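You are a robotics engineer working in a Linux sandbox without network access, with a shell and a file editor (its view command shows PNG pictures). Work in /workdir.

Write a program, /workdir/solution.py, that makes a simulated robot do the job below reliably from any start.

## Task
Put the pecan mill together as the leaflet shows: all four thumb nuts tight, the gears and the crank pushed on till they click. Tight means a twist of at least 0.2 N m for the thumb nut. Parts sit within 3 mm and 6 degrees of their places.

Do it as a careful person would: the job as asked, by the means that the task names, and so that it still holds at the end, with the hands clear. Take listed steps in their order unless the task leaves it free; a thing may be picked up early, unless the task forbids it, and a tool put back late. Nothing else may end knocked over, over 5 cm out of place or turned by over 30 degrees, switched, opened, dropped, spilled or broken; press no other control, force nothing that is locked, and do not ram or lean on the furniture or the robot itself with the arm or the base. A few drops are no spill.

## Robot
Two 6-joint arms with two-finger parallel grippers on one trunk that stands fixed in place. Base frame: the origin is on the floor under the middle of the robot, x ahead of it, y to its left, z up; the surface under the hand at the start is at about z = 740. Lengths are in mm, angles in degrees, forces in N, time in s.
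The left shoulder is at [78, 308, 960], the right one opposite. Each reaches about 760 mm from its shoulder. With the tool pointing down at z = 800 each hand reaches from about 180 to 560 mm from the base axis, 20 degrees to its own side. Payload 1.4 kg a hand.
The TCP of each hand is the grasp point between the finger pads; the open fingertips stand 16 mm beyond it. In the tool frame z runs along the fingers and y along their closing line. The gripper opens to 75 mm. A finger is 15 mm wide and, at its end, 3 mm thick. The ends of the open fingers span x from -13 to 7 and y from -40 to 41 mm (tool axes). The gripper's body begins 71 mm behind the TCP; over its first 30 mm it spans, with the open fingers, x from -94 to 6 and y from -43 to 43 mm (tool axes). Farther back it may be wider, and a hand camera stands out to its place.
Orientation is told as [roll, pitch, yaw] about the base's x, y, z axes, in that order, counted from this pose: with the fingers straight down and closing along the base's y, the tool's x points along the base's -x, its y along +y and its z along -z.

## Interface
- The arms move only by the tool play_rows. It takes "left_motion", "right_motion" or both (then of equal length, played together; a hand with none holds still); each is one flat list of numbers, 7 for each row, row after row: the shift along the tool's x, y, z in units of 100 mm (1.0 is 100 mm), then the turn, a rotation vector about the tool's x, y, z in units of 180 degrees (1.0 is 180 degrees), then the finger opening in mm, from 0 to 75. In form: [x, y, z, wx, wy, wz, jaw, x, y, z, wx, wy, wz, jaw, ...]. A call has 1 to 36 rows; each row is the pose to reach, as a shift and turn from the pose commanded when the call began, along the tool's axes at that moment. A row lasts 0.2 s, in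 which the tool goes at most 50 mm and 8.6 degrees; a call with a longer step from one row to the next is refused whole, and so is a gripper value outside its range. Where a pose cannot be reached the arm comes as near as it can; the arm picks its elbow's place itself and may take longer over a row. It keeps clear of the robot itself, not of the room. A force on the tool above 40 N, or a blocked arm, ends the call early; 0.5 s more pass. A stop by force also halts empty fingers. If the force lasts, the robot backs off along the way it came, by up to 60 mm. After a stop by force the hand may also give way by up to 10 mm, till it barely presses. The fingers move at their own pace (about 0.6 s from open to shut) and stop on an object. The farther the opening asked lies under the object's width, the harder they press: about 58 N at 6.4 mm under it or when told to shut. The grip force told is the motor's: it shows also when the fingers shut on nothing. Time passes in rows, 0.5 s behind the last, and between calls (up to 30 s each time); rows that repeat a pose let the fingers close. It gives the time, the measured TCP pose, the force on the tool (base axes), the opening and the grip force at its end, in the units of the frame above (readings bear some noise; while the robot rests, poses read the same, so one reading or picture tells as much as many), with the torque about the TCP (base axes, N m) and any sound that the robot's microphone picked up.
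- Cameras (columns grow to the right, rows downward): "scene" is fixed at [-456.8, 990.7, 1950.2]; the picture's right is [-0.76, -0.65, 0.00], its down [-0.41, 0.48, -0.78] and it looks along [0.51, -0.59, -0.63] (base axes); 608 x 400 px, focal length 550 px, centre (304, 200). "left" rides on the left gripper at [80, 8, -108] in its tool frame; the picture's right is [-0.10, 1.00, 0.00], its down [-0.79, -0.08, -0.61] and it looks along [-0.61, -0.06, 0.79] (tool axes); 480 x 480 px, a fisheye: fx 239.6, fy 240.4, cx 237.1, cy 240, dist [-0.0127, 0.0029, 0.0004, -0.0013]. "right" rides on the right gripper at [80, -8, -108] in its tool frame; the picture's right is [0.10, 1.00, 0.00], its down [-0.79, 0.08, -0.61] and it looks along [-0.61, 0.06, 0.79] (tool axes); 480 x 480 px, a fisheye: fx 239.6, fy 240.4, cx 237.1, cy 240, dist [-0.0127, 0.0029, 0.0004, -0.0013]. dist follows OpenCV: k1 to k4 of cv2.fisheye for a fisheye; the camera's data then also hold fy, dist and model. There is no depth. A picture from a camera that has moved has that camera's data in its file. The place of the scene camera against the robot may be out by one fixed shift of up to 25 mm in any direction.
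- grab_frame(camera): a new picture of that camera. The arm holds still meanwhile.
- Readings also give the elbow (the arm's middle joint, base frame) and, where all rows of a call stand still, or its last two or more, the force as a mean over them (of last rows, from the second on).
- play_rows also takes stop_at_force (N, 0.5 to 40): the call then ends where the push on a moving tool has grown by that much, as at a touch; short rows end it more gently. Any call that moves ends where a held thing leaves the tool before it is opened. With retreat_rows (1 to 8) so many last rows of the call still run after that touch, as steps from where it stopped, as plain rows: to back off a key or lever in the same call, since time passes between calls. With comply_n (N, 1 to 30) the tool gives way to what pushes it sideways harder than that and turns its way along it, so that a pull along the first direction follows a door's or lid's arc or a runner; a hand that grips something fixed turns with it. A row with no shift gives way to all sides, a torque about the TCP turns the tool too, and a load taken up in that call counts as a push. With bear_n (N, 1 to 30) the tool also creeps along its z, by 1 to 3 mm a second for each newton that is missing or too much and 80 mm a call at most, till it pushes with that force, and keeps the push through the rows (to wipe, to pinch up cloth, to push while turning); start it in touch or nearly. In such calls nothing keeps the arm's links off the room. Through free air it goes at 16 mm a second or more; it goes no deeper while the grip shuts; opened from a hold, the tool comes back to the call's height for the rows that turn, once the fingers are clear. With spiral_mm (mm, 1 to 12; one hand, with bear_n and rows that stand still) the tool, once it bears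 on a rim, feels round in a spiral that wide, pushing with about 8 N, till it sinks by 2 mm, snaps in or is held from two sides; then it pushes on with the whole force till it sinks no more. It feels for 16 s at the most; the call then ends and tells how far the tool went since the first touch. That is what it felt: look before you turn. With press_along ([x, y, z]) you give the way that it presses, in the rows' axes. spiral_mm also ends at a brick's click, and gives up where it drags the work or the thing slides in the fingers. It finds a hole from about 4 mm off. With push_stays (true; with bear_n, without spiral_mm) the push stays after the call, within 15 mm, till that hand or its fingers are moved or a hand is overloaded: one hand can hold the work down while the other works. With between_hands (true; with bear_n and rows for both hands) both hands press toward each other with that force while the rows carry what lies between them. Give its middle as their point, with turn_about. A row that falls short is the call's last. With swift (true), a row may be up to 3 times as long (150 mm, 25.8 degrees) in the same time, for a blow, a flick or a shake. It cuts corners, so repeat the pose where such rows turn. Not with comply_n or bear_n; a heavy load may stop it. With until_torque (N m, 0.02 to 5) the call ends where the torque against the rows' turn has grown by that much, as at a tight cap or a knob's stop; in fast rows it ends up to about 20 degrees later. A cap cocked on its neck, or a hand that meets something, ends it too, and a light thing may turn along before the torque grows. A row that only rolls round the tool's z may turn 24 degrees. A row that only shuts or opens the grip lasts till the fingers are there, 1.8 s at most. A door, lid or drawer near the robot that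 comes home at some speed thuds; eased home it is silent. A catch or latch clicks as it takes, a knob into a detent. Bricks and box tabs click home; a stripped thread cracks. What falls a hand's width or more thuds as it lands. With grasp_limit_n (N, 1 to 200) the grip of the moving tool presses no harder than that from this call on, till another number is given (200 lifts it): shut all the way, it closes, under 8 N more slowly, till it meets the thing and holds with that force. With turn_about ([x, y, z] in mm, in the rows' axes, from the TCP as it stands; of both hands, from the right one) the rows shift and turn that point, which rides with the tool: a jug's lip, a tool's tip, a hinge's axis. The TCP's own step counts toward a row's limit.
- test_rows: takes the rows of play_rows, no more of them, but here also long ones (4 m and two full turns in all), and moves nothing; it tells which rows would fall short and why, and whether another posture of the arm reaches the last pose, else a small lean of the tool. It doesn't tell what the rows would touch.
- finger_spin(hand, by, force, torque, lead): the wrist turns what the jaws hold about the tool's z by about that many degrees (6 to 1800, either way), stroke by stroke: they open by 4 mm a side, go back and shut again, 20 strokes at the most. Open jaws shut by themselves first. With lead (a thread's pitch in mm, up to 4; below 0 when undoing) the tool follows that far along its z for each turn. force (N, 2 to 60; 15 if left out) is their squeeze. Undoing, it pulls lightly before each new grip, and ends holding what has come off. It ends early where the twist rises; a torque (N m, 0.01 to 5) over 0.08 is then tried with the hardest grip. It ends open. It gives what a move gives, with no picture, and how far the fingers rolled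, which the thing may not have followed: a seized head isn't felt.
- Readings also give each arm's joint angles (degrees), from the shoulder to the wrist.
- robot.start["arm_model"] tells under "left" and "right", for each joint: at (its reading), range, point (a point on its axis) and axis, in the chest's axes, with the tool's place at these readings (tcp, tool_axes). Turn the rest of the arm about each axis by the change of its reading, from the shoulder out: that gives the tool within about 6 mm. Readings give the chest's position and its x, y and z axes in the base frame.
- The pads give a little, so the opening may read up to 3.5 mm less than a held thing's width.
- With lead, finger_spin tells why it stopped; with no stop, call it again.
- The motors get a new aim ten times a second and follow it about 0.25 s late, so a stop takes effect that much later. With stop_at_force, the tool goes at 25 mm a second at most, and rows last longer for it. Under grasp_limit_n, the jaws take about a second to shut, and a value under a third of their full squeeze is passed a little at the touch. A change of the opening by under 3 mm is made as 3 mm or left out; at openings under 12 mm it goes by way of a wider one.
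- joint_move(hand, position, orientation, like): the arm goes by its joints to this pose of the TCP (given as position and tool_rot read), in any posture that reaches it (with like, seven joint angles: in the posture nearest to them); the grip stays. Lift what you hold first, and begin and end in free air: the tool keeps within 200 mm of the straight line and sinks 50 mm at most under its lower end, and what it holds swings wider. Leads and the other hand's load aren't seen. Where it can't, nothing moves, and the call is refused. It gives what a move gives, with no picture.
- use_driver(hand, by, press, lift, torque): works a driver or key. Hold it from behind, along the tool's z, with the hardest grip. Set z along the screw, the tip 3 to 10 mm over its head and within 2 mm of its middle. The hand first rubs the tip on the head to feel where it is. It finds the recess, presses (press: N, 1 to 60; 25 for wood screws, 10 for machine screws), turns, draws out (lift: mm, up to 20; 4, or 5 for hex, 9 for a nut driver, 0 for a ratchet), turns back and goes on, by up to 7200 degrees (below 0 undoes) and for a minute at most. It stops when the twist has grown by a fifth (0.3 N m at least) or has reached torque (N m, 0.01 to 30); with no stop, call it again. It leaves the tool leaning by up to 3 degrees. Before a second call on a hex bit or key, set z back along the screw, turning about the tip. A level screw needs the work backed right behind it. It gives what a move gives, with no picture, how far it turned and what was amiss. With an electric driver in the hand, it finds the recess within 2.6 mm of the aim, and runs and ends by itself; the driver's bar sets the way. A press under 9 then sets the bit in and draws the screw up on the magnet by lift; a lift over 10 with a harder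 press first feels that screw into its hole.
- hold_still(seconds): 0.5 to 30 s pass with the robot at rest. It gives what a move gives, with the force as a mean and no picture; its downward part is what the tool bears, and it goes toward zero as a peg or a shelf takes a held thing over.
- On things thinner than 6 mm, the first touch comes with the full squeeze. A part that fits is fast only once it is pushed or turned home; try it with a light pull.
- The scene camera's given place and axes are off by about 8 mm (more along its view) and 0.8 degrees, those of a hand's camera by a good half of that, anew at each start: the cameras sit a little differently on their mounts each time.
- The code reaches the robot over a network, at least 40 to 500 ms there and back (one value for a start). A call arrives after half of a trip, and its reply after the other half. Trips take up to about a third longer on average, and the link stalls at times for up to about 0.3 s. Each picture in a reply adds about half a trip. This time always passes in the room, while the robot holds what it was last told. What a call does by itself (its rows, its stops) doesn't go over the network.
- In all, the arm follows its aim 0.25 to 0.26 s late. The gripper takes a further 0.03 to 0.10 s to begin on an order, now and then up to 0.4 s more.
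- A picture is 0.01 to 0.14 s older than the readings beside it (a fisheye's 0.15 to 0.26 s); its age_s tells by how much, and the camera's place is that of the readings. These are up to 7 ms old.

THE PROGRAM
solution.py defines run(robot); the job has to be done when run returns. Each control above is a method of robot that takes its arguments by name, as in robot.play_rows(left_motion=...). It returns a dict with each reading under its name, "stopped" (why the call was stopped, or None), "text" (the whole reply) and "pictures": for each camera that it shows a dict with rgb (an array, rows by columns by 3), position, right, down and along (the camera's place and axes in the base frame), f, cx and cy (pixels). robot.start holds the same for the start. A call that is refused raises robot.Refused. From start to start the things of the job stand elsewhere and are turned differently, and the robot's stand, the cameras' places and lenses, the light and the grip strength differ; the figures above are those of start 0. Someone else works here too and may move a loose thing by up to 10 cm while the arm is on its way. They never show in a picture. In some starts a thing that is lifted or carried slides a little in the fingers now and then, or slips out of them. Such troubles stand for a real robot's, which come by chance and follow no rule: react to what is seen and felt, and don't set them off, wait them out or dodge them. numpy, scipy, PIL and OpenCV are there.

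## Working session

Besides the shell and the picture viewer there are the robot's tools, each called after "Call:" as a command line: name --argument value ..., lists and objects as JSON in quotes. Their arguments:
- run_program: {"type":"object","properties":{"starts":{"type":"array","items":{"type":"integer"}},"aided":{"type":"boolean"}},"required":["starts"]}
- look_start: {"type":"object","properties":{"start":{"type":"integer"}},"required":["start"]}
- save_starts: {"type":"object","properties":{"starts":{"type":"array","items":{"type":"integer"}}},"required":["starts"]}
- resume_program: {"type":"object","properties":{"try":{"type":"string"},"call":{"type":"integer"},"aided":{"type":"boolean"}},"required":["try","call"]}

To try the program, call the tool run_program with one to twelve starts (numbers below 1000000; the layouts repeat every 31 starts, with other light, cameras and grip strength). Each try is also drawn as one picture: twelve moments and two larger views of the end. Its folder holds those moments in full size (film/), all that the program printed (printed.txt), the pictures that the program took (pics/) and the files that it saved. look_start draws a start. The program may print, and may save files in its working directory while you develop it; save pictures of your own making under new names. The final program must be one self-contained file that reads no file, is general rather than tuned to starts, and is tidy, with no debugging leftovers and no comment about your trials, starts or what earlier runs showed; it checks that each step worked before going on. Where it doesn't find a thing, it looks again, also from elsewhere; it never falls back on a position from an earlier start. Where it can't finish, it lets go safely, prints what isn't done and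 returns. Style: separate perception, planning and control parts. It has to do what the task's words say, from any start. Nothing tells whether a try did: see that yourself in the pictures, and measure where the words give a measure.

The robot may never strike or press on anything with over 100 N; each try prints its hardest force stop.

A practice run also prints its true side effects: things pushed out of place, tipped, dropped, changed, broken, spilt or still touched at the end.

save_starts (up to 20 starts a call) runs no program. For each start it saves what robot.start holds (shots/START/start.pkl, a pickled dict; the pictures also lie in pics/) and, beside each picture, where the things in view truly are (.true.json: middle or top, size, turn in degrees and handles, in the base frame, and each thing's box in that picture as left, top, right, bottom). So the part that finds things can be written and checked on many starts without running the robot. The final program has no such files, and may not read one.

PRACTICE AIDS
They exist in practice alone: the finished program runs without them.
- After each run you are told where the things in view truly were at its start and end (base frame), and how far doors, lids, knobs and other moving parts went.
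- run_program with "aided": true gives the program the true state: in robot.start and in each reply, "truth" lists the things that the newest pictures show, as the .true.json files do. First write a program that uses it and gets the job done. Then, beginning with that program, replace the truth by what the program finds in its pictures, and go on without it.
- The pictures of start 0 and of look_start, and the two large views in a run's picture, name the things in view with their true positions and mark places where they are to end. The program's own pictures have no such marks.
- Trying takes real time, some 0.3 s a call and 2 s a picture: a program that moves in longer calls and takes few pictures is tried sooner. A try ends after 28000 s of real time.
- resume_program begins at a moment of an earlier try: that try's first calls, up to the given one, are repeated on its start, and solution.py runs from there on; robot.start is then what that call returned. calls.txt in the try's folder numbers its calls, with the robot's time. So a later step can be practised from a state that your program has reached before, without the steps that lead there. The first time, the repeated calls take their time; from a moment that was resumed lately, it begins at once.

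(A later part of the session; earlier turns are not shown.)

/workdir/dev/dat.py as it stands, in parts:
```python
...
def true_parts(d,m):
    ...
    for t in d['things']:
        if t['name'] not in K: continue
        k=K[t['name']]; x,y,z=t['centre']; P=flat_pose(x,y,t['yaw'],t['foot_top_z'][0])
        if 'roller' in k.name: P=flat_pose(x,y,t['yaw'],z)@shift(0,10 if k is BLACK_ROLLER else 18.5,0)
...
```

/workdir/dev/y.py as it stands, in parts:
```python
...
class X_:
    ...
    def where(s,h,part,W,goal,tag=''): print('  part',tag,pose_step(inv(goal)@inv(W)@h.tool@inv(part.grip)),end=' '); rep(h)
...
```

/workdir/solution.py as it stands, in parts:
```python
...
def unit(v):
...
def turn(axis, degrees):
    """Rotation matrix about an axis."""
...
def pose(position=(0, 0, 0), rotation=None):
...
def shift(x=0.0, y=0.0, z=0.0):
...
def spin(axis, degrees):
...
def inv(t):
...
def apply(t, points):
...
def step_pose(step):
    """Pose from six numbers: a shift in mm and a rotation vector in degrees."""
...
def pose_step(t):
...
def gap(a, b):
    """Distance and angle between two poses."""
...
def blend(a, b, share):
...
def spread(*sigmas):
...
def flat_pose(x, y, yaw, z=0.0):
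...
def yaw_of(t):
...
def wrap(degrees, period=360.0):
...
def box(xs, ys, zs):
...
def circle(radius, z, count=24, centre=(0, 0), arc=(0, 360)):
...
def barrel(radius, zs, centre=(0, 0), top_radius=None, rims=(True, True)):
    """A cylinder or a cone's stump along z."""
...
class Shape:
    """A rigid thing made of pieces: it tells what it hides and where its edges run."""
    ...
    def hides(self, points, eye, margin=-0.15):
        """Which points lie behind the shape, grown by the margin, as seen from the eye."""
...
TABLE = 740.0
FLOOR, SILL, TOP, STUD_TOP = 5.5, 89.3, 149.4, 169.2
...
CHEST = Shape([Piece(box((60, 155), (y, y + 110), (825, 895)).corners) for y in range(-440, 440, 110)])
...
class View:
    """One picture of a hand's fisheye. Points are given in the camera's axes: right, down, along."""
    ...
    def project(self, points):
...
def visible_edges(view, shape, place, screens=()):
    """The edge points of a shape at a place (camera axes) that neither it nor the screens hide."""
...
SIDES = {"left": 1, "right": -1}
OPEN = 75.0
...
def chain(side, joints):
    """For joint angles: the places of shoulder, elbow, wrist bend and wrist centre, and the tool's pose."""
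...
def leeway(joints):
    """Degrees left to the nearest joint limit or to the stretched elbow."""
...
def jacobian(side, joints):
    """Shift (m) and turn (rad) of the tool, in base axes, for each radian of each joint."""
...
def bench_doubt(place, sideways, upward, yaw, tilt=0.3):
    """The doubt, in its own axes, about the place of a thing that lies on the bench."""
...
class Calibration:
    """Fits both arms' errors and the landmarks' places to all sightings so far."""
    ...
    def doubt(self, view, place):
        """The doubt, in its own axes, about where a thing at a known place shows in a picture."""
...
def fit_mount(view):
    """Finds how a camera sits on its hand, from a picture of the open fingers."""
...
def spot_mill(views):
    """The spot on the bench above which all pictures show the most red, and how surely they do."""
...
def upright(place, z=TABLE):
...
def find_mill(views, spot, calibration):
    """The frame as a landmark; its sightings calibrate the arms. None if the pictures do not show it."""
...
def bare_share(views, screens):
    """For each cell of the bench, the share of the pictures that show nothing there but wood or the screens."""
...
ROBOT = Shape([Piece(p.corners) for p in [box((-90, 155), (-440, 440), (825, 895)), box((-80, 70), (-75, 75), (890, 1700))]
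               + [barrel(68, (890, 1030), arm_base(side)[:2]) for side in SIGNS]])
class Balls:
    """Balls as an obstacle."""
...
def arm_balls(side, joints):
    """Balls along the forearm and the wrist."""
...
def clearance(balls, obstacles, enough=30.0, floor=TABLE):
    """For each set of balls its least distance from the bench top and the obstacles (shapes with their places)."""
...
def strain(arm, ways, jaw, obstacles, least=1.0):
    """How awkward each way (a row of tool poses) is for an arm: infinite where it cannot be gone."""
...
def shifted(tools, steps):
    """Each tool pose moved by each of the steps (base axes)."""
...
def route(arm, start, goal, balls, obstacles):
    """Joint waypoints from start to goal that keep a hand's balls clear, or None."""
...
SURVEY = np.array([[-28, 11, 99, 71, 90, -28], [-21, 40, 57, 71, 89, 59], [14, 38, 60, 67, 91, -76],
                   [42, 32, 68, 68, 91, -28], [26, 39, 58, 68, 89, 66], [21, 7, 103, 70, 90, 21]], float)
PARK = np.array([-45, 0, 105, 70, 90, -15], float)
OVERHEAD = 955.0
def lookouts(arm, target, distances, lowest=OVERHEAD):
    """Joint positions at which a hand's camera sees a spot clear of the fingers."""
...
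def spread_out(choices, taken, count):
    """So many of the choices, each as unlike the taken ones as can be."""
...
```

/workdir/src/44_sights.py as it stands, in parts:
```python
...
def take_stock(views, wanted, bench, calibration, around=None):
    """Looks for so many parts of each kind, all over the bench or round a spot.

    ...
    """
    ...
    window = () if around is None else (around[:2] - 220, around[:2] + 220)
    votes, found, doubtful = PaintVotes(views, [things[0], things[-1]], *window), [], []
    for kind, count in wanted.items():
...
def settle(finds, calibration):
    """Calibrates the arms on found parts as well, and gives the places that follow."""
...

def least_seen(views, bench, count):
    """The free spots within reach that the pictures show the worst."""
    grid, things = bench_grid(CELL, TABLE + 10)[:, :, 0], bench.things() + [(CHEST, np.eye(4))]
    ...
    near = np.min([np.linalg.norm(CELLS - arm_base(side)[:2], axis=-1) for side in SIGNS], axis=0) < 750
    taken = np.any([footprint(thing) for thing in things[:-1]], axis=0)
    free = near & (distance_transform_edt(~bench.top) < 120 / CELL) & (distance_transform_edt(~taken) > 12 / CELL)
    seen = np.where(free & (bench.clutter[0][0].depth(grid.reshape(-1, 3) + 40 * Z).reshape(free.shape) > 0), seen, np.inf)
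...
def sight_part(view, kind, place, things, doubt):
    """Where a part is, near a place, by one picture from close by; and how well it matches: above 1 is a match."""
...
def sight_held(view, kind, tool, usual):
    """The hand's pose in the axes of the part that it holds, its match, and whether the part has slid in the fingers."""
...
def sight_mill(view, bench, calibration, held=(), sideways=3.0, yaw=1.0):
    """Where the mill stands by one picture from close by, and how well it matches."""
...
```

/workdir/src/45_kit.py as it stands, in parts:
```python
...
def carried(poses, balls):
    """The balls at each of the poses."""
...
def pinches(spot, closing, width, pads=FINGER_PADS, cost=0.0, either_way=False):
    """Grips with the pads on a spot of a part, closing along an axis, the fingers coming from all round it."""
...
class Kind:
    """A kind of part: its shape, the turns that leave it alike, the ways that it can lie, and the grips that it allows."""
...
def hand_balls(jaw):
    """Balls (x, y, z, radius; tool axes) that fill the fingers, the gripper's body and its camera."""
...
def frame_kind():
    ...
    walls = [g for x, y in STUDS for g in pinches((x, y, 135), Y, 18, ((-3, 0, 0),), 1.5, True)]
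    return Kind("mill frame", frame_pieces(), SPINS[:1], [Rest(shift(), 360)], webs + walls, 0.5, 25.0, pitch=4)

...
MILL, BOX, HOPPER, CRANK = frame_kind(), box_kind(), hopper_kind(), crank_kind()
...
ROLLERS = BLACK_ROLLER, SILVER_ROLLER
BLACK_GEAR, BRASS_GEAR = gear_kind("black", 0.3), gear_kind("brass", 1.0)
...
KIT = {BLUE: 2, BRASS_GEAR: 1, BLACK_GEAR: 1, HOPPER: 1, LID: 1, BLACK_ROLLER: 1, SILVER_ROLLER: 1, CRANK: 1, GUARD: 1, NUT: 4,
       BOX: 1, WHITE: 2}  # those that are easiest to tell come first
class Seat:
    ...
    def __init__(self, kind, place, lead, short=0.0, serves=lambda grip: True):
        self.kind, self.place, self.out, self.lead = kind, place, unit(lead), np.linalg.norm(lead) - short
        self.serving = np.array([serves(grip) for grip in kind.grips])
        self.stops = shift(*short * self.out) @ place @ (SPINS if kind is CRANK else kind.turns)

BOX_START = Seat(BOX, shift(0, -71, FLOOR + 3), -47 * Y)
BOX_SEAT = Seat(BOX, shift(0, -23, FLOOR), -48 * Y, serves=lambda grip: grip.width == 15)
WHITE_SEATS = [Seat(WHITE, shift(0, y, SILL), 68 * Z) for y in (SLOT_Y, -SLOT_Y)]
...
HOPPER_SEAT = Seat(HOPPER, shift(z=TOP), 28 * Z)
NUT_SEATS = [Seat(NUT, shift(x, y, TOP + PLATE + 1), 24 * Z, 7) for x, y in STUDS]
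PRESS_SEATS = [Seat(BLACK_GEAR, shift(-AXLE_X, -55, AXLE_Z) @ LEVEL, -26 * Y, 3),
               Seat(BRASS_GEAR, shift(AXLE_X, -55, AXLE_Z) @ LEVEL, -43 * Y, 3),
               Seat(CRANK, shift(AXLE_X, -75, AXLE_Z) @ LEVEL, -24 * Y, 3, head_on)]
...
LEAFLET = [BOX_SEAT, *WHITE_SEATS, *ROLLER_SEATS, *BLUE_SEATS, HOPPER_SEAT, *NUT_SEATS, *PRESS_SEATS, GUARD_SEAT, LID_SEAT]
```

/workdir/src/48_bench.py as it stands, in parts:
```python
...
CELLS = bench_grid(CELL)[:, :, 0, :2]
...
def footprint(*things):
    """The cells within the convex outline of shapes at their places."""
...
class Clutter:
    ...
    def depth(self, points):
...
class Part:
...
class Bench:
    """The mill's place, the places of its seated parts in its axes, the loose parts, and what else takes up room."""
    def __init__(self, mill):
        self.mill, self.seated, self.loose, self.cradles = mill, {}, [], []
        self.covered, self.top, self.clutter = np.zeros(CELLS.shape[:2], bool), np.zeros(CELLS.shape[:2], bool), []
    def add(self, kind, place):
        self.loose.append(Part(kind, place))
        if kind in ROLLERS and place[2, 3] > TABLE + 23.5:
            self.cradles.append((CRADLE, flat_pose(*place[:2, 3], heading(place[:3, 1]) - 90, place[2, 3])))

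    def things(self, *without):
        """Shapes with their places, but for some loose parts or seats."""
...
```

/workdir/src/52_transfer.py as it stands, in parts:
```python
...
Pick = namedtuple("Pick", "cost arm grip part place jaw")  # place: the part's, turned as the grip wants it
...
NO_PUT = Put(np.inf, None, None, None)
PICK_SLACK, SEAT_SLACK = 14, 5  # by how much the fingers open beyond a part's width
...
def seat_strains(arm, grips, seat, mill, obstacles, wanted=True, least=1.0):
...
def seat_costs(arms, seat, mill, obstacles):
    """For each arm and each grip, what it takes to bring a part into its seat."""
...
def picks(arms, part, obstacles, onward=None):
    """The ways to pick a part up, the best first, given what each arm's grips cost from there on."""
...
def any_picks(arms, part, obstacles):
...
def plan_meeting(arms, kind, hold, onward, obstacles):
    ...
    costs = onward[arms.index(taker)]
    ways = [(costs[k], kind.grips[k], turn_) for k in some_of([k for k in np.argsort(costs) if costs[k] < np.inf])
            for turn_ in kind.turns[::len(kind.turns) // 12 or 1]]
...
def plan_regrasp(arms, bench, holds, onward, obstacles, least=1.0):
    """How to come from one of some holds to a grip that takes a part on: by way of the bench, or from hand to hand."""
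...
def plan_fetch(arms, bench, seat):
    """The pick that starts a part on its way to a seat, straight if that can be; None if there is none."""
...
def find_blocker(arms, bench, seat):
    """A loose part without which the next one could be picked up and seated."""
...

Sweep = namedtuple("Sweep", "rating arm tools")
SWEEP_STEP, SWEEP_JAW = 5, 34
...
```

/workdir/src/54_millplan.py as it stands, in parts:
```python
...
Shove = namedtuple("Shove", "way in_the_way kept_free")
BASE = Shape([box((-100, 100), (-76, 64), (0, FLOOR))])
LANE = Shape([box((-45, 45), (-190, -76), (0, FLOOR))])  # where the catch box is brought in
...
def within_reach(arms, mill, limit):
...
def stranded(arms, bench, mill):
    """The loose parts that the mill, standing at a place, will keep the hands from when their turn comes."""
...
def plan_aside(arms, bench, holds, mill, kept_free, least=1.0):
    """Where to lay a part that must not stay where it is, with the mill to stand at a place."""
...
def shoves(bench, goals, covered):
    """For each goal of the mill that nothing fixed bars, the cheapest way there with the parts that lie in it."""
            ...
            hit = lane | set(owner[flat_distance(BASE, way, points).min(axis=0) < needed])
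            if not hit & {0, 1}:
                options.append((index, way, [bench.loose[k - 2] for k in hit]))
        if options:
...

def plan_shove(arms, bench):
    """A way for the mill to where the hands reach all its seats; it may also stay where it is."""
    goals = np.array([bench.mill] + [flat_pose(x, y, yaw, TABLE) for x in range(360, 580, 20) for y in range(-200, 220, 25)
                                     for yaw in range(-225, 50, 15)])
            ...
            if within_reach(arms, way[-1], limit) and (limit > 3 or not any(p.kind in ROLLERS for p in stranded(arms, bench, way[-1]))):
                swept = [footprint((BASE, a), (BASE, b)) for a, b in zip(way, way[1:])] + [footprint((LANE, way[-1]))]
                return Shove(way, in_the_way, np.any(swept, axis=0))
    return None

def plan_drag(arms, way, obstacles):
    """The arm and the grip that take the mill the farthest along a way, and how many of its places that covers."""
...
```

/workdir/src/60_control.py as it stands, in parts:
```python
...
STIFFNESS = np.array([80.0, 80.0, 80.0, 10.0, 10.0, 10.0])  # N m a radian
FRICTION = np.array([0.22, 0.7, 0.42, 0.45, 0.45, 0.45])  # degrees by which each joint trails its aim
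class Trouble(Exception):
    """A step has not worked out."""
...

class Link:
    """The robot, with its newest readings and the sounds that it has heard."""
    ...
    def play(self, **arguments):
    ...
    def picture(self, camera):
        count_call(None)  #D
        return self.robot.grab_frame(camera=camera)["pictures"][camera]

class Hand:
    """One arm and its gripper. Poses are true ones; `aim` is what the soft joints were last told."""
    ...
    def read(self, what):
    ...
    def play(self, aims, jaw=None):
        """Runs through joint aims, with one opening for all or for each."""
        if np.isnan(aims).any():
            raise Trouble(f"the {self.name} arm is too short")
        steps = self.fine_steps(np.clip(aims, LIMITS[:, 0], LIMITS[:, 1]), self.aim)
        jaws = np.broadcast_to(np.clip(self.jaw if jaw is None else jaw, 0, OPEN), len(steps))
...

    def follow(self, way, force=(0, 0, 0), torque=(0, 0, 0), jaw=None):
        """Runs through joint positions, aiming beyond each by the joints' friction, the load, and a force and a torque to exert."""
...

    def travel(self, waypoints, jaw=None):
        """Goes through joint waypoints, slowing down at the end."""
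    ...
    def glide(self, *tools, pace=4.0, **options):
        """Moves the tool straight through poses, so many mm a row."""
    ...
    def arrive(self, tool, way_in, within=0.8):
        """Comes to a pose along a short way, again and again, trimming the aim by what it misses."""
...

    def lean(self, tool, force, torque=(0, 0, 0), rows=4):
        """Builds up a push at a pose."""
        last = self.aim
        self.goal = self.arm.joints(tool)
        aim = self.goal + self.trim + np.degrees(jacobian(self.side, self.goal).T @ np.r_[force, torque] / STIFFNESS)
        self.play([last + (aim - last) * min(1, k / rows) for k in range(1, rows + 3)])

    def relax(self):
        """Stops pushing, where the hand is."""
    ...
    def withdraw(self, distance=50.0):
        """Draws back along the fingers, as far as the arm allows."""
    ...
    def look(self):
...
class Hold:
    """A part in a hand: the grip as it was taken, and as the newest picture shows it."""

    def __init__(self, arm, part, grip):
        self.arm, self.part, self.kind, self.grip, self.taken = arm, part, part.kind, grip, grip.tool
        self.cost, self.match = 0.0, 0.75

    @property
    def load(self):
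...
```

```bash
cd /workdir; python3 - <<'E'
p='src/60_control.py'; s=open(p).read()
a=s.index("    def follow("); b=s.index("    def travel(")
s=s[:a]+'''    def straining(self, joints, force, torque=(0, 0, 0)):
        """The aim at which the arm bears its load at a joint position, and exerts a force and a torque."""
        if np.isnan(joints).any():
            raise Trouble(f"the {self.name} arm is too short")
        weight, centre = self.hold.load if self.hold else (0.0, np.zeros(3))
        lever = chain(self.side, joints)[1][:3, :3] @ centre / 1000
        wrench = np.r_[force + weight * Z, torque + np.cross(lever, weight * Z)]
        return joints + self.trim + np.degrees(jacobian(self.side, joints).T @ wrench / STIFFNESS)

    def follow(self, way, force=(0, 0, 0), jaw=None):
        """Runs through joint positions, aiming beyond each by the joints' friction."""
        aims, at, lead = [], self.joints, np.zeros(6)
        for joints in way:
            moving = abs(joints - at) > 0.08
            at, lead = np.where(moving, joints, at), np.where(moving, np.sign(joints - at) * FRICTION, lead)
            aims.append(self.straining(joints, force) + lead)
        self.goal = np.array(way[-1])
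        self.play(aims, jaw)

'''+s[b:]
a=s.index("        last = self.aim\n"); b=s.index("    def relax(")
s=s[:a]+'''        goal = self.arm.joints(tool)
        last, aim, self.goal = self.aim, self.straining(goal, force, torque), goal
        self.play([last + (aim - last) * min(1, k / 4) for k in range(1, 7)])

'''+s[b:]
s=s.replace("torque=(0, 0, 0), rows=4):","torque=(0, 0, 0)):")
s=s.replace('''        if np.isnan(aims).any():
            raise Trouble(f"the {self.name} arm is too short")
        steps = self.fine''','''        steps = self.fine''')
s=s.replace('''        self.arm, self.part, self.kind, self.grip, self.taken = arm, part, part.kind, grip, grip.tool
        self.cost, self.match = 0.0, 0.75
''','''        self.arm, self.part, self.kind, self.meant = arm, part, part.kind, grip
        self.taken = grip.tool @ step_pose(miss * (1, 0, 1, 0, 1, 0))  # shutting fingers centre a part and square it
        self.grip, self.cost, self.match = grip._replace(tool=self.taken), 0.0, 0.75
''').replace("def __init__(self, arm, part, grip):","def __init__(self, arm, part, grip, miss):").replace("the grip as it was taken, and as","the grip as it was meant, as it was taken, and as")
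open(p,'w').write(s)

p='src/45_kit.py'; s=open(p).read()
s=s.replace("self.serving = np.array([serves(grip) for grip in kind.grips])","self.serves, self.serving = serves, np.array([serves(grip) for grip in kind.grips])")
s=s.replace("shift(0, -23, FLOOR), -48 * Y,","shift(0, -23, FLOOR), -58 * Y,")
open(p,'w').write(s)

p='src/52_transfer.py'; s=open(p).read()
s=s[:s.index("Sweep = namedtuple")]+'''def best_stop(hold, seat, bench):
    """The place in its seat, in the mill's axes, that a part is brought to the most easily as it is held; or None."""
    if not seat.serves(hold.meant) or gap(hold.meant.tool, hold.grip.tool)[1] > 15 and seat in PRESS_SEATS:
        return None
    strains = seat_strains(hold.arm, [hold.grip], seat, bench.mill, bench.obstacles(), least=-1.0)[0]
    hanging = 1 - seat.stops[:, 2, 1] if seat.kind is CRANK else 0
    return seat.stops[np.argmin(strains + hanging)] if strains.min() < np.inf else None


Sweep = namedtuple("Sweep", "rating arm tools entry")  # the hand comes down from above one of the poses
SWEEP_STEP, SWEEP_JAW, SWEEP_HOVER = 7.5, 34, 30


def plan_sweep(arms, seat, mill, obstacles):
    """The hand and its poses, in the mill's axes, for the best clockwise stroke on a nut that has come down."""
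    best = Sweep(-np.inf, None, None, 0)
    turns = np.array([spin(Z, -angle) for angle in np.arange(0, 450, SWEEP_STEP)])
    for grip in [g for g in pinches((0, 0, 11), Y, 26, ((0, 0, 8.5),)) if g.tool[2, 2] < -0.7]:
        tools = seat.place @ turns @ grip.tool
        for arm in arms:
            strains, entries = [strain(arm, shifted(mill @ tools, np.outer(heights, Z)), SWEEP_JAW, obstacles, least)
                                for heights, least in (((0, 8), 2.0), ((18, SWEEP_HOVER), 0.0))]
            smooth, run = abs(np.diff(arm.joints(mill @ tools), axis=0, prepend=0)).max(axis=1) < 4 * SWEEP_STEP, 0
            for k in range(len(tools)):
                run = (run * smooth[k] + 1) * np.isfinite(strains[k])
                length = min(run, 12)
                first = k + 1 - (run + length) // 2
                chosen = slice(first, first + length)
                if length > 3 and entries[chosen].min() < np.inf:
                    rating = np.log(length - 2) - 0.9 * np.arccos(-grip.tool[2, 2]) - 0.1 * strains[chosen].mean()
                    if rating > best.rating:
                        best = Sweep(rating, arm, tools[chosen], entries[chosen].argmin())
    return best
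'''
s=s.replace('''    ways = [(costs[k], kind.grips[k], turn_)''','''    ways = [(costs[k], kind.grips[k], turn_)''')
open(p,'w').write(s)

p='src/48_bench.py'; s=open(p).read()
s=s.replace('''    def things(self, *without):''','''    def lacking(self, *held):
        """How many parts of each kind are not accounted for."""
        known = [thing.kind for thing in [*self.loose, *self.seated, *held]]
        return {kind: count - known.count(kind) for kind, count in KIT.items() if count > known.count(kind)}

    def things(self, *without):''')
s=s.replace("if kind in ROLLERS and place[2, 3] > TABLE + 23.5:","if kind in ROLLERS and place[2, 3] > TABLE + 23.5:")
open(p,'w').write(s)
E
cat > src/62_shop.py <<'E'
# ---------------------------------------------------------------- control: getting about and looking round

UNKNOWN = [(ROBOT, np.eye(4)), (Shape([box((-500, 1500), (-900, 900), (700, OVERHEAD - 30))]), np.eye(4))]
SLIM = 4.0  # the opening at which the fingers hide the least


class Shop:
    """Both hands, and what they know of the bench."""

    def __init__(self, robot):
        self.link = Link(robot)
        self.hands = [Hand(self.link, name) for name in SIDES]
        self.arms = [hand.arm for hand in self.hands]
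        self.calibration, self.bench = Calibration(self.arms), None

    def hand(self, arm):
        return self.hands[self.arms.index(arm)]

    def other(self, hand):
        return self.hands[hand is self.hands[0]]

    def lacking(self):
        return self.bench.lacking(*[hand.hold for hand in self.hands if hand.hold])

    @staticmethod
    def balls(hand, jaw=0.0):
        """Balls round a hand and what it holds, in tool axes."""
        held = [carried(inv(hand.hold.grip.tool), hand.hold.kind.balls)] if hand.hold else []
        return np.vstack([hand_balls(round(max(jaw, hand.width))), *held])

    def body(self, hand):
        """A hand with its arm as an obstacle to the other."""
        return Balls(np.vstack([carried(hand.tool, self.balls(hand)), arm_balls(hand.side, hand.joints)])), np.eye(4)

    def go(self, hand, goal, jaw=None):
        """Takes a hand round all that is known to a pose or to joint angles."""
        goal = hand.arm.joints(goal) if goal.ndim == 2 else goal
        obstacles = (self.bench.obstacles() if self.bench else UNKNOWN) + [self.body(self.other(hand))]
        for clutter in (self.bench.clutter if self.bench else [], []) if leeway(goal) > -1 else ():
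            way = route(hand.arm, hand.goal, goal, self.balls(hand, jaw or 0), obstacles + clutter)
            if way:
                return hand.travel(way, jaw)
        raise Trouble(f"the {hand.name} hand finds no way")

    def park(self, hand):
        if abs(hand.goal - PARK).max() > 5:
            self.go(hand, PARK)

    def call(self, arm):
        """The hand of an arm, with the other one out of its way."""
        hand = self.hand(arm)
        self.park(self.other(hand))
        return hand

    def gaze(self, hand, spot, count):
        """Up to so many pictures of a spot, from unlike sides."""
        choices = lookouts(hand.arm, spot, (250, 300, 360), TABLE + 120 if self.bench else OVERHEAD)
        if self.bench and len(choices):
            tools = hand.arm.tool(choices)
            clear = np.isfinite(strain(hand.arm, tools[:, None], OPEN, self.bench.obstacles() + self.bench.clutter, 4.0))
            clear &= clearance(carried(tools, hand_balls(OPEN)), self.bench.obstacles() + self.bench.clutter) > 25
            for shape, place in self.bench.things():
                target = apply(inv(place), [spot])
                if shape.depth(target)[0] > 5 and shape.radius > 50 and gap(place, self.bench.mill)[0] > (spot[2] > TABLE + 80) * 300 - 1:
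                    clear[clear] = [not shape.hides(target, eye, 4.0)[0] for eye in (inv(place) @ tools[clear] @ hand.arm.mount)[:, :3, 3]]
            choices = choices[clear]
        views = []
        for joints in spread_out(choices, SURVEY, min(count, len(choices))):
            self.go(self.call(hand.arm), joints, SLIM)
            views.append(hand.look())
        return views

    def gaze_near(self, spot, count):
        """Pictures of a spot by the free hand that is nearer to it, and by the other if these are too few."""
        views = []
        for hand in sorted(self.hands, key=lambda hand: -hand.side * spot[1]):
            if not hand.hold and len(views) < count:
                views += self.gaze(hand, spot, count - len(views))
        return views

    def overview(self):
        views = []
        for hand in self.hands:
            if not hand.hold:
                for joints in SURVEY:
                    self.go(self.call(hand.arm), joints, SLIM)
                    views.append(hand.look())
        return views

    def fit_mounts(self, start):
        """Finds how the cameras sit on the hands."""
        views = []
        for hand in self.hands:
            own = [View(start["pictures"][hand.name], hand.arm, hand.width)]
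            hand.travel([PARK], OPEN)
            own.append(hand.look())
            hand.arm.mount = inv(max((fit_mount(view) for view in own), key=lambda fit: fit.score).place)
            views += own
        return views

    def locate_mill(self, views):
        """Finds the frame from closer pictures of where some pictures show red. These are added to them."""
        for count in (4, 7):
            spot = spot_mill(views)[0]
            close = [view for hand in self.hands if not hand.hold for view in self.gaze(hand, spot + 90 * Z, count)]
            views += close
            mill = find_mill(close, spot, self.calibration) if close else None
            if mill:
                return mill
        raise Trouble("the mill's frame is not to be found")

    def survey(self):
        """Finds the frame, the parts and the free room on the bench."""
        views = self.fit_mounts(self.link.robot.start) + self.overview()
        mill = self.locate_mill(views)
        finds, doubtful = take_stock(views, KIT, Bench(mill.place), self.calibration)
        places = settle(finds, self.calibration)
        self.bench = Bench(mill.place)
        for find, place in zip(finds, places):
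            self.bench.add(find.kind, place)
        log("stock", self.bench.mill[:2, 3], round(yaw_of(self.bench.mill)), "lacking", [k.name for k in self.lacking()], [a.errors for a in self.arms])  #D
        self.chart(views)
        if self.lacking():
            self.search(doubtful, views)
            self.chart(views)

    def chart(self, views):
        self.bench.chart(bare_share(views, self.bench.things() + [(CHEST, np.eye(4))]) > 0.5)

    def search(self, spots, views=None):
        """Looks for the lacking parts: at some spots, and then wherever the pictures show the least."""
        views, around = ([], spots[0] if spots else None) if views is None else (views, None)
        for attempt in range(4):
            if attempt == 2 and around is not None or not (spots or views):
                views, around = views + self.overview(), None
            if attempt or around is None:
                spots = spots[:2] + list(least_seen(views, self.bench, 2, around))
            for spot in spots:
                views += self.gaze_near(np.r_[spot[:2], TABLE + 10], 3)
            finds, spots = take_stock(views, self.lacking(), self.bench, self.calibration, around)
            for find in finds:
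                self.bench.add(find.kind, find.place)
            log("search", attempt, len(views), [(f.kind.name, f.place[:3, 3].round(), round(f.score, 2)) for f in finds], "doubtful", np.round(spots))  #D
            if not self.lacking():
                return

    def look_at_mill(self, hand, view, sideways=3.0, yaw=1.0):
        """The mill's place as a hand sees it from where it is, which is what counts for that hand's next moves."""
        held = [(hand.hold.kind.shape, hand.tool @ inv(hand.hold.grip.tool))] if hand.hold else []
        mill, match = sight_mill(view, self.bench, self.calibration, held, sideways, yaw)
        log("  mill", hand.name, round(match, 2), pose_step(inv(self.bench.mill) @ mill))  #D
        if match < 0.4:
            raise MillAstray("the mill is not where it was")
        far, wide = gap(upright(mill), self.bench.mill)
        if far > 6 or wide > 2.5:
            self.bench.mill = upright(mill)
        return mill
E
cat > src/64_handling.py <<'E'
# ---------------------------------------------------------------- control: picking up, laying down, handing over

def has_hold(hand, width):
    return max(0.6, width - 5.5) < hand.width < width + 3.5


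def check_hold(hand, view):
    """Measures how a part sits in the fingers. True if it has slid in them."""
    hold = hand.hold
    if not has_hold(hand, hold.grip.width):
        raise Trouble(f"the {hold.kind.name} is no longer in the {hand.name} hand")
    tool, match, slid = sight_held(view, hold.kind, hold.taken, hold.match)
    log("  held", round(match, 2), "SLID" * slid, pose_step(inv(hold.taken) @ tool), "w", hand.width)  #D
    if slid or match < 0.5: note(view, f"held {match:.2f}", (hold.kind.shape, inv(tool @ hand.arm.mount), [view.hand]))  #D
    hold.grip, hold.match = hold.grip._replace(tool=tool), match
    if slid:
        hold.taken = tool
    return slid


def close_in(shop, pick, doubt, approach=None):
    """Brings the open fingers round a part, looking twice on the way, and shuts them."""
    hand, part, planned = shop.hand(pick.arm), pick.part, pick.part.place
    relative = inv(planned) @ pick.place @ pick.grip.tool
    approach = -55 * (planned @ relative)[:3, 2] if approach is None else approach
    shop.go(hand, shift(*approach) @ planned @ relative, pick.jaw)
    for share, pace in ((0.25, 8), (0, 3)):
        view = hand.look()
        seen, match = sight_part(view, part.kind, part.place, shop.bench.things(part), doubt + shop.calibration.doubt(view, part.place))
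        log("  see", part.kind.name, round(match, 2), pose_step(inv(part.place) @ seen))  #D
        if match < (0.85 if share else 0.7):
            raise PartAstray(part)
        part.place = seen
        if part in shop.bench.loose and gap(planned, seen)[0] > 12:
            raise Trouble(f"the {part.kind.name} lies a little elsewhere")
        hand.glide(shift(*share * approach) @ seen @ relative, pace=pace)
    miss = pose_step(inv(part.place @ relative) @ hand.tool)
    hand.grip(0)
    log("  shut", miss, "w", hand.width)  #D
    if not has_hold(hand, pick.grip.width):
        hand.grip(pick.jaw)
        hand.glide(shift(*approach) @ hand.tool)
        raise PartAstray(part)
    hand.hold = Hold(hand.arm, part, pick.grip, miss)
    return hand


def take(shop, pick):
    """Picks a part up from the bench."""
    log("take", pick.part.kind.name, pick.part.place[:3, 3].round(), pick.arm.side, "cost", round(pick.cost, 1), "jaw", pick.jaw, "z", (pick.place @ pick.grip.tool)[:3, 2])  #D
    shop.call(pick.arm)
    hand = close_in(shop, pick, bench_doubt(pick.part.place, 6, pick.part.kind.lift, 4))
    shop.bench.loose.remove(pick.part)
    hand.glide(shift(z=40) @ hand.arm.tool(hand.goal), pace=6)
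    check_hold(hand, hand.look())
    return hand


def let_go(hand, slack=SEAT_SLACK + 2):
    """Opens the fingers where they are, without a jerk."""
    width, hand.hold = hand.hold.grip.width, None
    hand.relax()
    hand.grip(min(OPEN, width + slack))


def lay_down(shop, hand, place):
    log("lay", hand.hold.kind.name, place[:3, 3].round())  #D
    hold = hand.hold
    shop.go(hand, shift(z=40) @ place @ hold.grip.tool)
    if check_hold(hand, hand.look()):
        raise Trouble(f"the {hold.kind.name} has slid in the fingers")
    hand.glide(shift(z=4) @ place @ hold.grip.tool)
    hand.glide(shift(z=-1) @ place @ hold.grip.tool, pace=1.5, force=-1.2 * Z)
    log("  down", pose_step(inv(place) @ hand.tool @ inv(hold.grip.tool)))  #D
    let_go(hand, PICK_SLACK)
    hold.part.place = place
    shop.bench.loose.append(hold.part)
    hand.withdraw(55)


def hand_over(shop, giver, put):
    log("hand over", giver.hold.kind.name, "to grip", put.taker.grip.width)  #D
    shop.go(giver, put.place @ giver.hold.grip.tool)
    if check_hold(giver, giver.look()):
        raise Trouble(f"the {giver.hold.kind.name} has slid in the fingers")
    part = giver.hold.part
    part.place = giver.tool @ inv(giver.hold.grip.tool)
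    pick = put.taker._replace(part=part, place=part.place @ inv(put.place) @ put.taker.place)
    taker = close_in(shop, pick, spread(3, 3, 3, 2, 2, 2))
    taker.relax()
    let_go(giver, 8)
    giver.withdraw()
    shop.park(giver)
    check_hold(taker, taker.look())


def holder(shop):
    return next((hand for hand in shop.hands if hand.hold), None)


def set_aside(shop, hand, mill, kept_free):
    """Lays a held part down where it is out of the way."""
    put = plan_aside(shop.arms, shop.bench, [hand.hold], mill, kept_free, -1.0)
    if not put.hold:
        raise Trouble(f"there is no room for the {hand.hold.kind.name}")
    lay_down(shop, hand, put.place)


def move_aside(shop, part, mill, kept_free):
    """Moves a loose part out of the way, if a hand can. The mill is to stand at a place."""
    for clutter in (shop.bench.clutter, []):
        holds = any_picks(shop.arms, part, shop.bench.obstacles(part) + clutter)
        put = plan_aside(shop.arms, shop.bench, holds, mill, kept_free) if holds else NO_PUT
        if put.hold:
            set_aside(shop, take(shop, put.hold), mill, kept_free)
            return True
    return False


def regrasp(shop, hand, seat):
    bench = shop.bench
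    onward = seat_costs(shop.arms, seat, bench.mill, bench.obstacles())
    for clutter in (bench.clutter, []):
        put = plan_regrasp(shop.arms, bench, [hand.hold], onward, bench.obstacles() + clutter, -1.0)
        if put.hold:
            return hand_over(shop, hand, put) if put.taker else lay_down(shop, hand, put.place)
    raise Trouble(f"the {seat.kind.name} cannot be taken anew")


def fetch(shop, seat):
    """Gets a part into a hand with a grip that can seat it. Gives the hand, and the part's place in the mill's axes."""
    bench = shop.bench
    for _ in range(10):
        hand = holder(shop)
        if hand and hand.hold.kind is not seat.kind:
            set_aside(shop, hand, bench.mill, footprint((LANE, bench.mill)))
        elif hand:
            stop = best_stop(hand.hold, seat, bench)
            if stop is not None:
                return hand, stop
            regrasp(shop, hand, seat)
        elif not any(part.kind is seat.kind for part in bench.loose):
            shop.search([])
            if seat.kind in shop.lacking():
                raise Trouble(f"the {seat.kind.name} is not to be found")
        elif pick := plan_fetch(shop.arms, bench, seat):
            take(shop, pick)
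        else:
            blocker = find_blocker(shop.arms, bench, seat)
            near = [(Shape([barrel(110, (0, 1))]), upright(part.place)) for part in bench.loose if part.kind is seat.kind]
            kept_free = np.any([footprint(thing) for thing in near + [(LANE, bench.mill)]], axis=0)
            if not (blocker and move_aside(shop, blocker, bench.mill, kept_free)):
                raise Trouble(f"no hand can bring the {seat.kind.name} to its place")
    raise Trouble(f"no good grip on the {seat.kind.name} is to be had")
E
cat > src/66_fitting.py <<'E'
# ---------------------------------------------------------------- control: work on the mill

DRAG_FORCE, DRAG_RADIUS = 9.0, 0.075  # the frame's friction on the bench (N), and how far from its middle that acts (m)


def grasp_mill(shop, hand, tool, jaw):
    """Shuts a hand on the mill at a pose in its axes. Gives the mill's place as that hand sees it."""
    shop.go(hand, shop.bench.mill @ tool @ shift(z=-50), jaw)
    planned = shop.bench.mill
    mill = shop.look_at_mill(hand, hand.look())
    if gap(planned, mill)[0] > 15:
        raise Trouble("the mill stands a little elsewhere")
    hand.glide(mill @ tool, pace=3)
    hand.grip(0)
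    if hand.width < 0.6:
        raise Trouble("the fingers have missed the mill")
    return mill


def release_mill(hand, jaw):
    hand.relax()
    hand.grip(jaw)
    hand.withdraw()


def drag(shop, way):
    """Slides the frame along a way, or along as much of it as one grip allows."""
    bench = shop.bench
    arm, grip, count = plan_drag(shop.arms, way, bench.obstacles()[:1] + bench.things()[1:] + bench.clutter)
    if not arm:
        arm, grip, count = plan_drag(shop.arms, way, bench.obstacles()[:1] + bench.things()[1:])
    if not arm:
        raise Trouble("no hand can move the mill")
    log("drag", arm.side, grip.width, count, len(way), "to", way[count - 1][:2, 3].round(), round(yaw_of(way[count - 1])))  #D
    hand = shop.call(arm)
    held = inv(upright(grasp_mill(shop, hand, grip.tool, grip.width + 18))) @ hand.tool
    places = [blend(a, b, share) for a, b in zip(way, way[1:count]) for share in (0.5, 1)]
    extra = np.zeros(3)
    try:
        for here, there in zip([way[0]] + places, places + places[-1:]):
            if here is not there:
                step, angle = (there - here)[:3, 3] / 1000, np.radians(wrap(yaw_of(there) - yaw_of(here)))
                rate = np.hypot(np.linalg.norm(step), DRAG_RADIUS * angle) + 1e-6
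                force = DRAG_FORCE * step / rate
                torque = DRAG_FORCE * DRAG_RADIUS ** 2 * angle / rate + np.cross(-there[:3, :3] @ held[:3, 3] / 1000, force)[2]
            hand.lean(there @ held, force + np.r_[extra[:2], 4.0], (torque + extra[2]) * Z)
            miss = np.r_[(there @ held - hand.tool)[:2, 3], wrap(yaw_of(there) - yaw_of(hand.tool @ inv(held)))]
            extra = np.clip(0.95 * extra + miss * (0.15, 0.15, 0.06), (-12, -12, -1.2), (12, 12, 1.2))
            log("  drag", miss, extra, hand.read("force"), hand.width, true_mill_now(shop))  #D
            if np.linalg.norm(miss[:2]) > 60:
                raise Trouble("the mill does not follow the hand")
    finally:
        bench.mill = upright(hand.tool @ inv(held))
        release_mill(hand, grip.width + 18)
    bench.mill = upright(shop.look_at_mill(hand, hand.look(), 8, 3))


def stand_mill(shop):
    """Stands the frame where the hands reach all its seats, and clears the room round it."""
    bench, goal = shop.bench, None
    for _ in range(12):
        if holder(shop):
            set_aside(shop, holder(shop), bench.mill, footprint((LANE, bench.mill)))
        shove = plan_shove(shop.arms, bench, goal)
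        if not shove:
            raise Trouble("there is no place for the mill within reach")
        goal = shove.way[-1]
        log("shove", goal[:2, 3].round(), round(yaw_of(goal)), len(shove.way), [p.kind.name for p in shove.in_the_way])  #D
        for part in dict.fromkeys(shove.in_the_way + stranded(shop.arms, bench, goal)):
            if not move_aside(shop, part, goal, shove.kept_free) and part in shove.in_the_way:
                bench.fixed.append(part)
        if any(part in bench.fixed for part in shove.in_the_way):
            goal = None
        elif sum(gap(bench.mill, goal)) > 0.1:
            drag(shop, shove.way)
        else:
            return
    raise Trouble("the mill does not come to its place")


def circle_about(hand, place, out, force, radius, twist, phase):
    """Feels round in a spiral with a held part, pressing lightly and twisting it to and fro."""
    across = unit(np.cross(out, (0.3, 0.5, 0.8)))
    shares = np.linspace(0, 1, 35)[1:]
    radii = np.sqrt(shares) * np.minimum(1, 17 * (1 - shares))
    places = [pose(place[:3, 3] + radius * r * turn(out, angle) @ across, turn(out, twist * r * np.sin(np.radians(1.7 * angle))) @ place[:3, :3])
              for r, angle in zip(radii, 1080 * shares + phase)]
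    hand.follow(hand.arm.joints(np.array(places) @ hand.hold.grip.tool), -force * out)


def feel_in(hand, seat, mill, stop):
    """Lets a held part in along its way, feeling round wherever it catches. Gives how far it stays short."""
    goal, out, grip, misses = mill @ stop, mill[:3, :3] @ seat.out, hand.hold.grip.tool, 0

    def short():
        return out @ (hand.tool @ inv(grip) - goal)[:3, 3]

    for _ in range(30):
        aim = max(short() - 8, -3)
        hand.glide(shift(*aim * out) @ goal @ grip, pace=2.5)
        left = short()
        log("  in", round(aim, 1), round(left, 1), (inv(mill) @ hand.tool @ inv(grip) - stop)[:3, 3])  #D
        if left > max(aim + 4, 2):
            if misses == (3 if left > 5 else 1):
                break
            circle_about(hand, shift(*left * out) @ goal, out, 1.5 + 0.7 * misses, 4 + 1.5 * misses, seat.twist, 110 * misses)
            log("  seek", misses, round(short(), 1))  #D
            misses = (misses + 1) * (short() > left - 3)
        elif aim == -3:
            break
    return short()


def take_aim(shop, hand):
    """Measures the held part and the mill in one picture, and gives the mill's place."""
    view = hand.look()
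    if check_hold(hand, view):
        raise Trouble(f"the {hand.hold.kind.name} has slid in the fingers")
    return shop.look_at_mill(hand, view)


def insert(shop, hand, seat, stop):
    """Brings a held part to its stop. Gives the mill's place as the hand sees it."""
    hold, mill = hand.hold, shop.bench.mill
    log("insert", seat.kind.name, hand.name, "z", (mill @ stop @ hold.grip.tool)[:3, 2])  #D

    def out_by(distance):
        return mill @ shift(*distance * seat.out) @ stop @ hold.grip.tool

    shop.go(shop.call(hand.arm), out_by(seat.lead + 12))
    for _ in range(3):
        for _ in range(2):
            mill = take_aim(shop, hand)
            hand.arrive(out_by(seat.lead), -10 * mill[:3, :3] @ seat.out)
        done = False
        try:
            done = feel_in(hand, seat, mill, stop) < 2
            if not done:
                seen = inv(take_aim(shop, hand)) @ hand.tool @ inv(hold.grip.tool)
                log("  seen short", (seen - stop)[:3, 3])  #D
                done = (seen - stop)[:3, 3] @ seat.out < 2.5
            if done:
                return mill
        finally:
            if not done and has_hold(hand, hold.grip.width):
                hand.glide(out_by(seat.lead + 8), pace=3)
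    raise Trouble(f"the {seat.kind.name} does not go in")


def confirm(shop, hand, seat, stop):
    """Looks whether a part that has been let go sits at its stop."""
    view = hand.look()
    mill = shop.look_at_mill(hand, view)
    seen, match = sight_part(view, seat.kind, mill @ stop, shop.bench.things(seat), spread(2, 2, 3, 2, 2, 2))
    log("  confirm", seat.kind.name, round(match, 2), pose_step(inv(mill @ stop) @ seen), true_seat(shop, seat, stop))  #D


def put_in(shop, seat):
    """Fetches a part, brings it into its seat and lets it go there."""
    hand, stop = fetch(shop, seat)
    shop.link.heard = ""
    mill = insert(shop, hand, seat, stop)
    if seat in PRESS_SEATS:
        press_home(shop, hand, mill[:3, :3] @ seat.out)
        stop = shift(*-3 * seat.out) @ stop
    if seat is BOX_START:
        stop = shift(z=-3) @ stop
        hand.glide(mill @ stop @ hand.hold.grip.tool, pace=1.5)
    let_go(hand)
    shop.bench.seated[seat] = stop
    hand.withdraw()
    confirm(shop, hand, seat, stop)


def slide_box_home(shop):
    """Takes the catch box by its knob and slides it all the way in."""
    bench = shop.bench
    part = Part(BOX, bench.mill @ bench.seated[BOX_START])
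    costs = seat_costs(shop.arms, BOX_SEAT, bench.mill, bench.obstacles(BOX_START))
    if costs.min() == np.inf:
        raise Trouble("no hand reaches the catch box's knob")
    side, k = np.unravel_index(costs.argmin(), costs.shape)
    hand, grip = shop.call(shop.arms[side]), BOX.grips[k]
    pick = Pick(0, hand.arm, grip, part, part.place, grip.width + PICK_SLACK)
    log("knob", hand.name, (part.place @ grip.tool)[:3, 2], (part.place @ grip.tool)[:3, 1])  #D
    close_in(shop, pick, bench_doubt(part.place, 3, 1, 2), -22 * bench.mill[:3, 1], BOX_START)
    try:
        mill = shop.look_at_mill(hand, hand.look())
        left = feel_in(hand, BOX_SEAT, mill, BOX_SEAT.place)
        bench.seated[BOX_START] = shift(y=-left) @ BOX_SEAT.place
    finally:
        let_go(hand)
        hand.withdraw()
    if left > 4:
        raise Trouble("the catch box does not slide home")
    del bench.seated[BOX_START]
    bench.seated[BOX_SEAT] = BOX_SEAT.place
    confirm(shop, hand, BOX_SEAT, BOX_SEAT.place)


def press_home(shop, hand, out):
    """Pushes a held gear or crank on till it clicks, while the other hand steadies the mill by its hopper."""
    def clicked():
        return "snap" in shop.link.heard or "click" in shop.link.heard

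    if clicked():
        return
    bench, helper = shop.bench, shop.other(hand)
    hand.relax()
    hopper = Part(HOPPER, bench.mill @ bench.seated[HOPPER_SEAT])
    braces = picks([helper.arm], hopper, bench.obstacles(HOPPER_SEAT) + [shop.body(hand)])
    try:
        if braces:
            grasp_mill(shop, helper, inv(bench.mill) @ braces[0].place @ braces[0].grip.tool, braces[0].jaw)
            steady = helper.tool
        home = shift(*-3 * out) @ hand.tool
        for force in range(8, 36 if braces else 18, 4):
            if braces and force % 8 == 0:
                helper.lean(steady, 0.45 * (force + 4) * out - 14 * Z)
            hand.lean(home, -force * out)
            log("  press", force, bool(braces), (hand.tool - home)[:3, 3], hand.read("force"), (helper.tool - steady)[:3, 3] if braces else "", shop.link.heard)  #D
            if clicked():
                return
        raise Trouble(f"the {hand.hold.kind.name} does not click")
    finally:
        hand.relax()
        if braces:
            release_mill(helper, braces[0].jaw)
            shop.park(helper)


NUT_PITCH, NUT_RISE, TIGHT = 1.1, 7.0, 0.3  # mm a turn; mm from the thread's start to the plate; N m
LIGHT_JAW = 23.5  # holds a nut lightly enough to slip on it when it is snug


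class Strokes:
    """Clockwise strokes on a nut: back with open fingers, and forth with shut ones."""

    def __init__(self, hand, seat, mill, sweep):
        self.hand, self.axis, self.tools, self.at, self.turned = hand, mill @ seat.place, mill @ sweep.tools, sweep.entry, 0.0

    def make(self, first, last, jaw, pause=1):
        """Gives the twist at the stroke's end, or None if the fingers have slipped off."""
        rise = max(0.0, NUT_RISE - NUT_PITCH * self.turned / 360)
        way = self.hand.arm.joints(shift(z=rise) @ self.tools)
        back = [self.at] * pause + list(np.linspace(self.at, first, abs(self.at - first) + 1, dtype=int))
        forth = [first] * pause + list(range(first + 1, last + 1)) + [last] * pause
        try:
            self.hand.follow(way[back + forth], jaw=[SWEEP_JAW] * len(back) + [jaw] * len(forth))
        except Stopped:
            self.at = int(abs(way - self.hand.joints).max(axis=1).argmin())
            return None
        self.at, self.turned = last, self.turned + (jaw < SWEEP_JAW) * (last - first) * SWEEP_STEP
        return self.hand.twist(self.axis)


def screw_down(shop, seat):
    """Runs a nut down its stud and tightens it."""
    bench = shop.bench
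    sweep = plan_sweep(shop.arms, seat, bench.mill, bench.obstacles(seat))
    if not sweep.arm:
        raise Trouble("no hand can turn the thumb nut")
    hand, entry = shop.call(sweep.arm), sweep.tools[sweep.entry]
    log("screw", hand.name, len(sweep.tools), "tilt", round(np.degrees(np.arccos(-entry[2, 2]))))  #D
    shop.go(hand, bench.mill @ shift(z=SWEEP_HOVER) @ entry, SWEEP_JAW)
    mill = shop.look_at_mill(hand, hand.look())
    hand.arrive(mill @ shift(z=NUT_RISE + 13) @ entry, -8 * Z)
    mill = shop.look_at_mill(hand, hand.look())
    hand.glide(mill @ shift(z=NUT_RISE) @ entry, pace=2.5)
    strokes, count = Strokes(hand, seat, mill, sweep), len(sweep.tools)
    long, short = (0, count - 1), (count // 2 - 1, count // 2 + 1)
    try:
        idle = {stretch_: strokes.make(*stretch_, SWEEP_JAW) or 0.0 for stretch_ in (short, long)}
        snug, firm = False, 0
        while firm < 2:
            if strokes.turned > 11 * 360:
                raise Trouble("the thumb nut does not come tight")
            twist = strokes.make(*short, 0, 3) if snug else strokes.make(*long, LIGHT_JAW)
            if snug and hand.width < 19:
                raise Trouble("the thumb nut is not between the fingers")
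            rise = np.inf if twist is None else twist - idle[short if snug else long]
            log("  stroke", "hard" * int(snug), round(strokes.turned / 360, 1), round(rise, 2), "w", hand.width, pose_step(inv(hand.arm.tool(hand.goal)) @ hand.tool), shop.link.heard, true_nut(shop, seat) if snug else "")  #D
            firm, snug = firm + (snug and TIGHT < rise < np.inf), rise > 0.12
    finally:
        hand.relax()
        hand.grip(SWEEP_JAW)
        hand.glide(mill @ sweep.tools[strokes.at], *(mill @ sweep.tools[np.linspace(strokes.at, sweep.entry, 6).round().astype(int)]),
                   mill @ shift(z=SWEEP_HOVER) @ entry, pace=8)
    bench.seated[seat] = seat.place
    confirm(shop, hand, seat, seat.place)
E
cat > src/70_job.py <<'E'
# ---------------------------------------------------------------- the job

def recover(shop, trouble):
    """Brings the hands and what is known of the bench in order again after a step has gone wrong."""
    spots = []
    if isinstance(trouble, PartAstray) and trouble.part in shop.bench.loose:
        shop.bench.loose.remove(trouble.part)
        spots.append(trouble.part.place[:3, 3])
    for hand in shop.hands:
        if hand.hold and not has_hold(hand, hand.hold.grip.width):
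            spots.append(hand.tool[:3, 3])
            hand.hold = None
        if not hand.hold and abs(hand.goal - PARK).max() > 5:
            if hand.jaw == 0:
                hand.grip(hand.width + 12)
            hand.withdraw(30)
    if isinstance(trouble, MillAstray):
        shop.bench.mill = shop.locate_mill(shop.gaze_near(shop.bench.mill[:3, 3] + 90 * Z, 3)).place
    if spots:
        shop.search(spots)


def attempt(shop, step, *arguments):
    """Does a step, and tries again when it goes wrong."""
    trouble = None
    for _ in range(6):
        try:
            if trouble and shop.bench:
                recover(shop, trouble)
            return step(shop, *arguments)
        except Trouble as new:
            trouble = new
            print(f"Trying again: {trouble}.")
            log("TROUBLE", trouble, trace=True)  #D
    raise trouble


def steps():
    """The job's steps in the leaflet's order, each with what it is called."""
    yield "finding the parts", Shop.survey
    yield "standing the frame within reach", stand_mill
    for seat in LEAFLET:
        yield f"putting the {seat.kind.name} in", put_in, BOX_START if seat is BOX_SEAT else seat
        if seat is BOX_SEAT:
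            yield "sliding the catch box home", slide_box_home
        if seat in NUT_SEATS:
            yield "tightening the thumb nut", screw_down, seat


def clear_away(shop):
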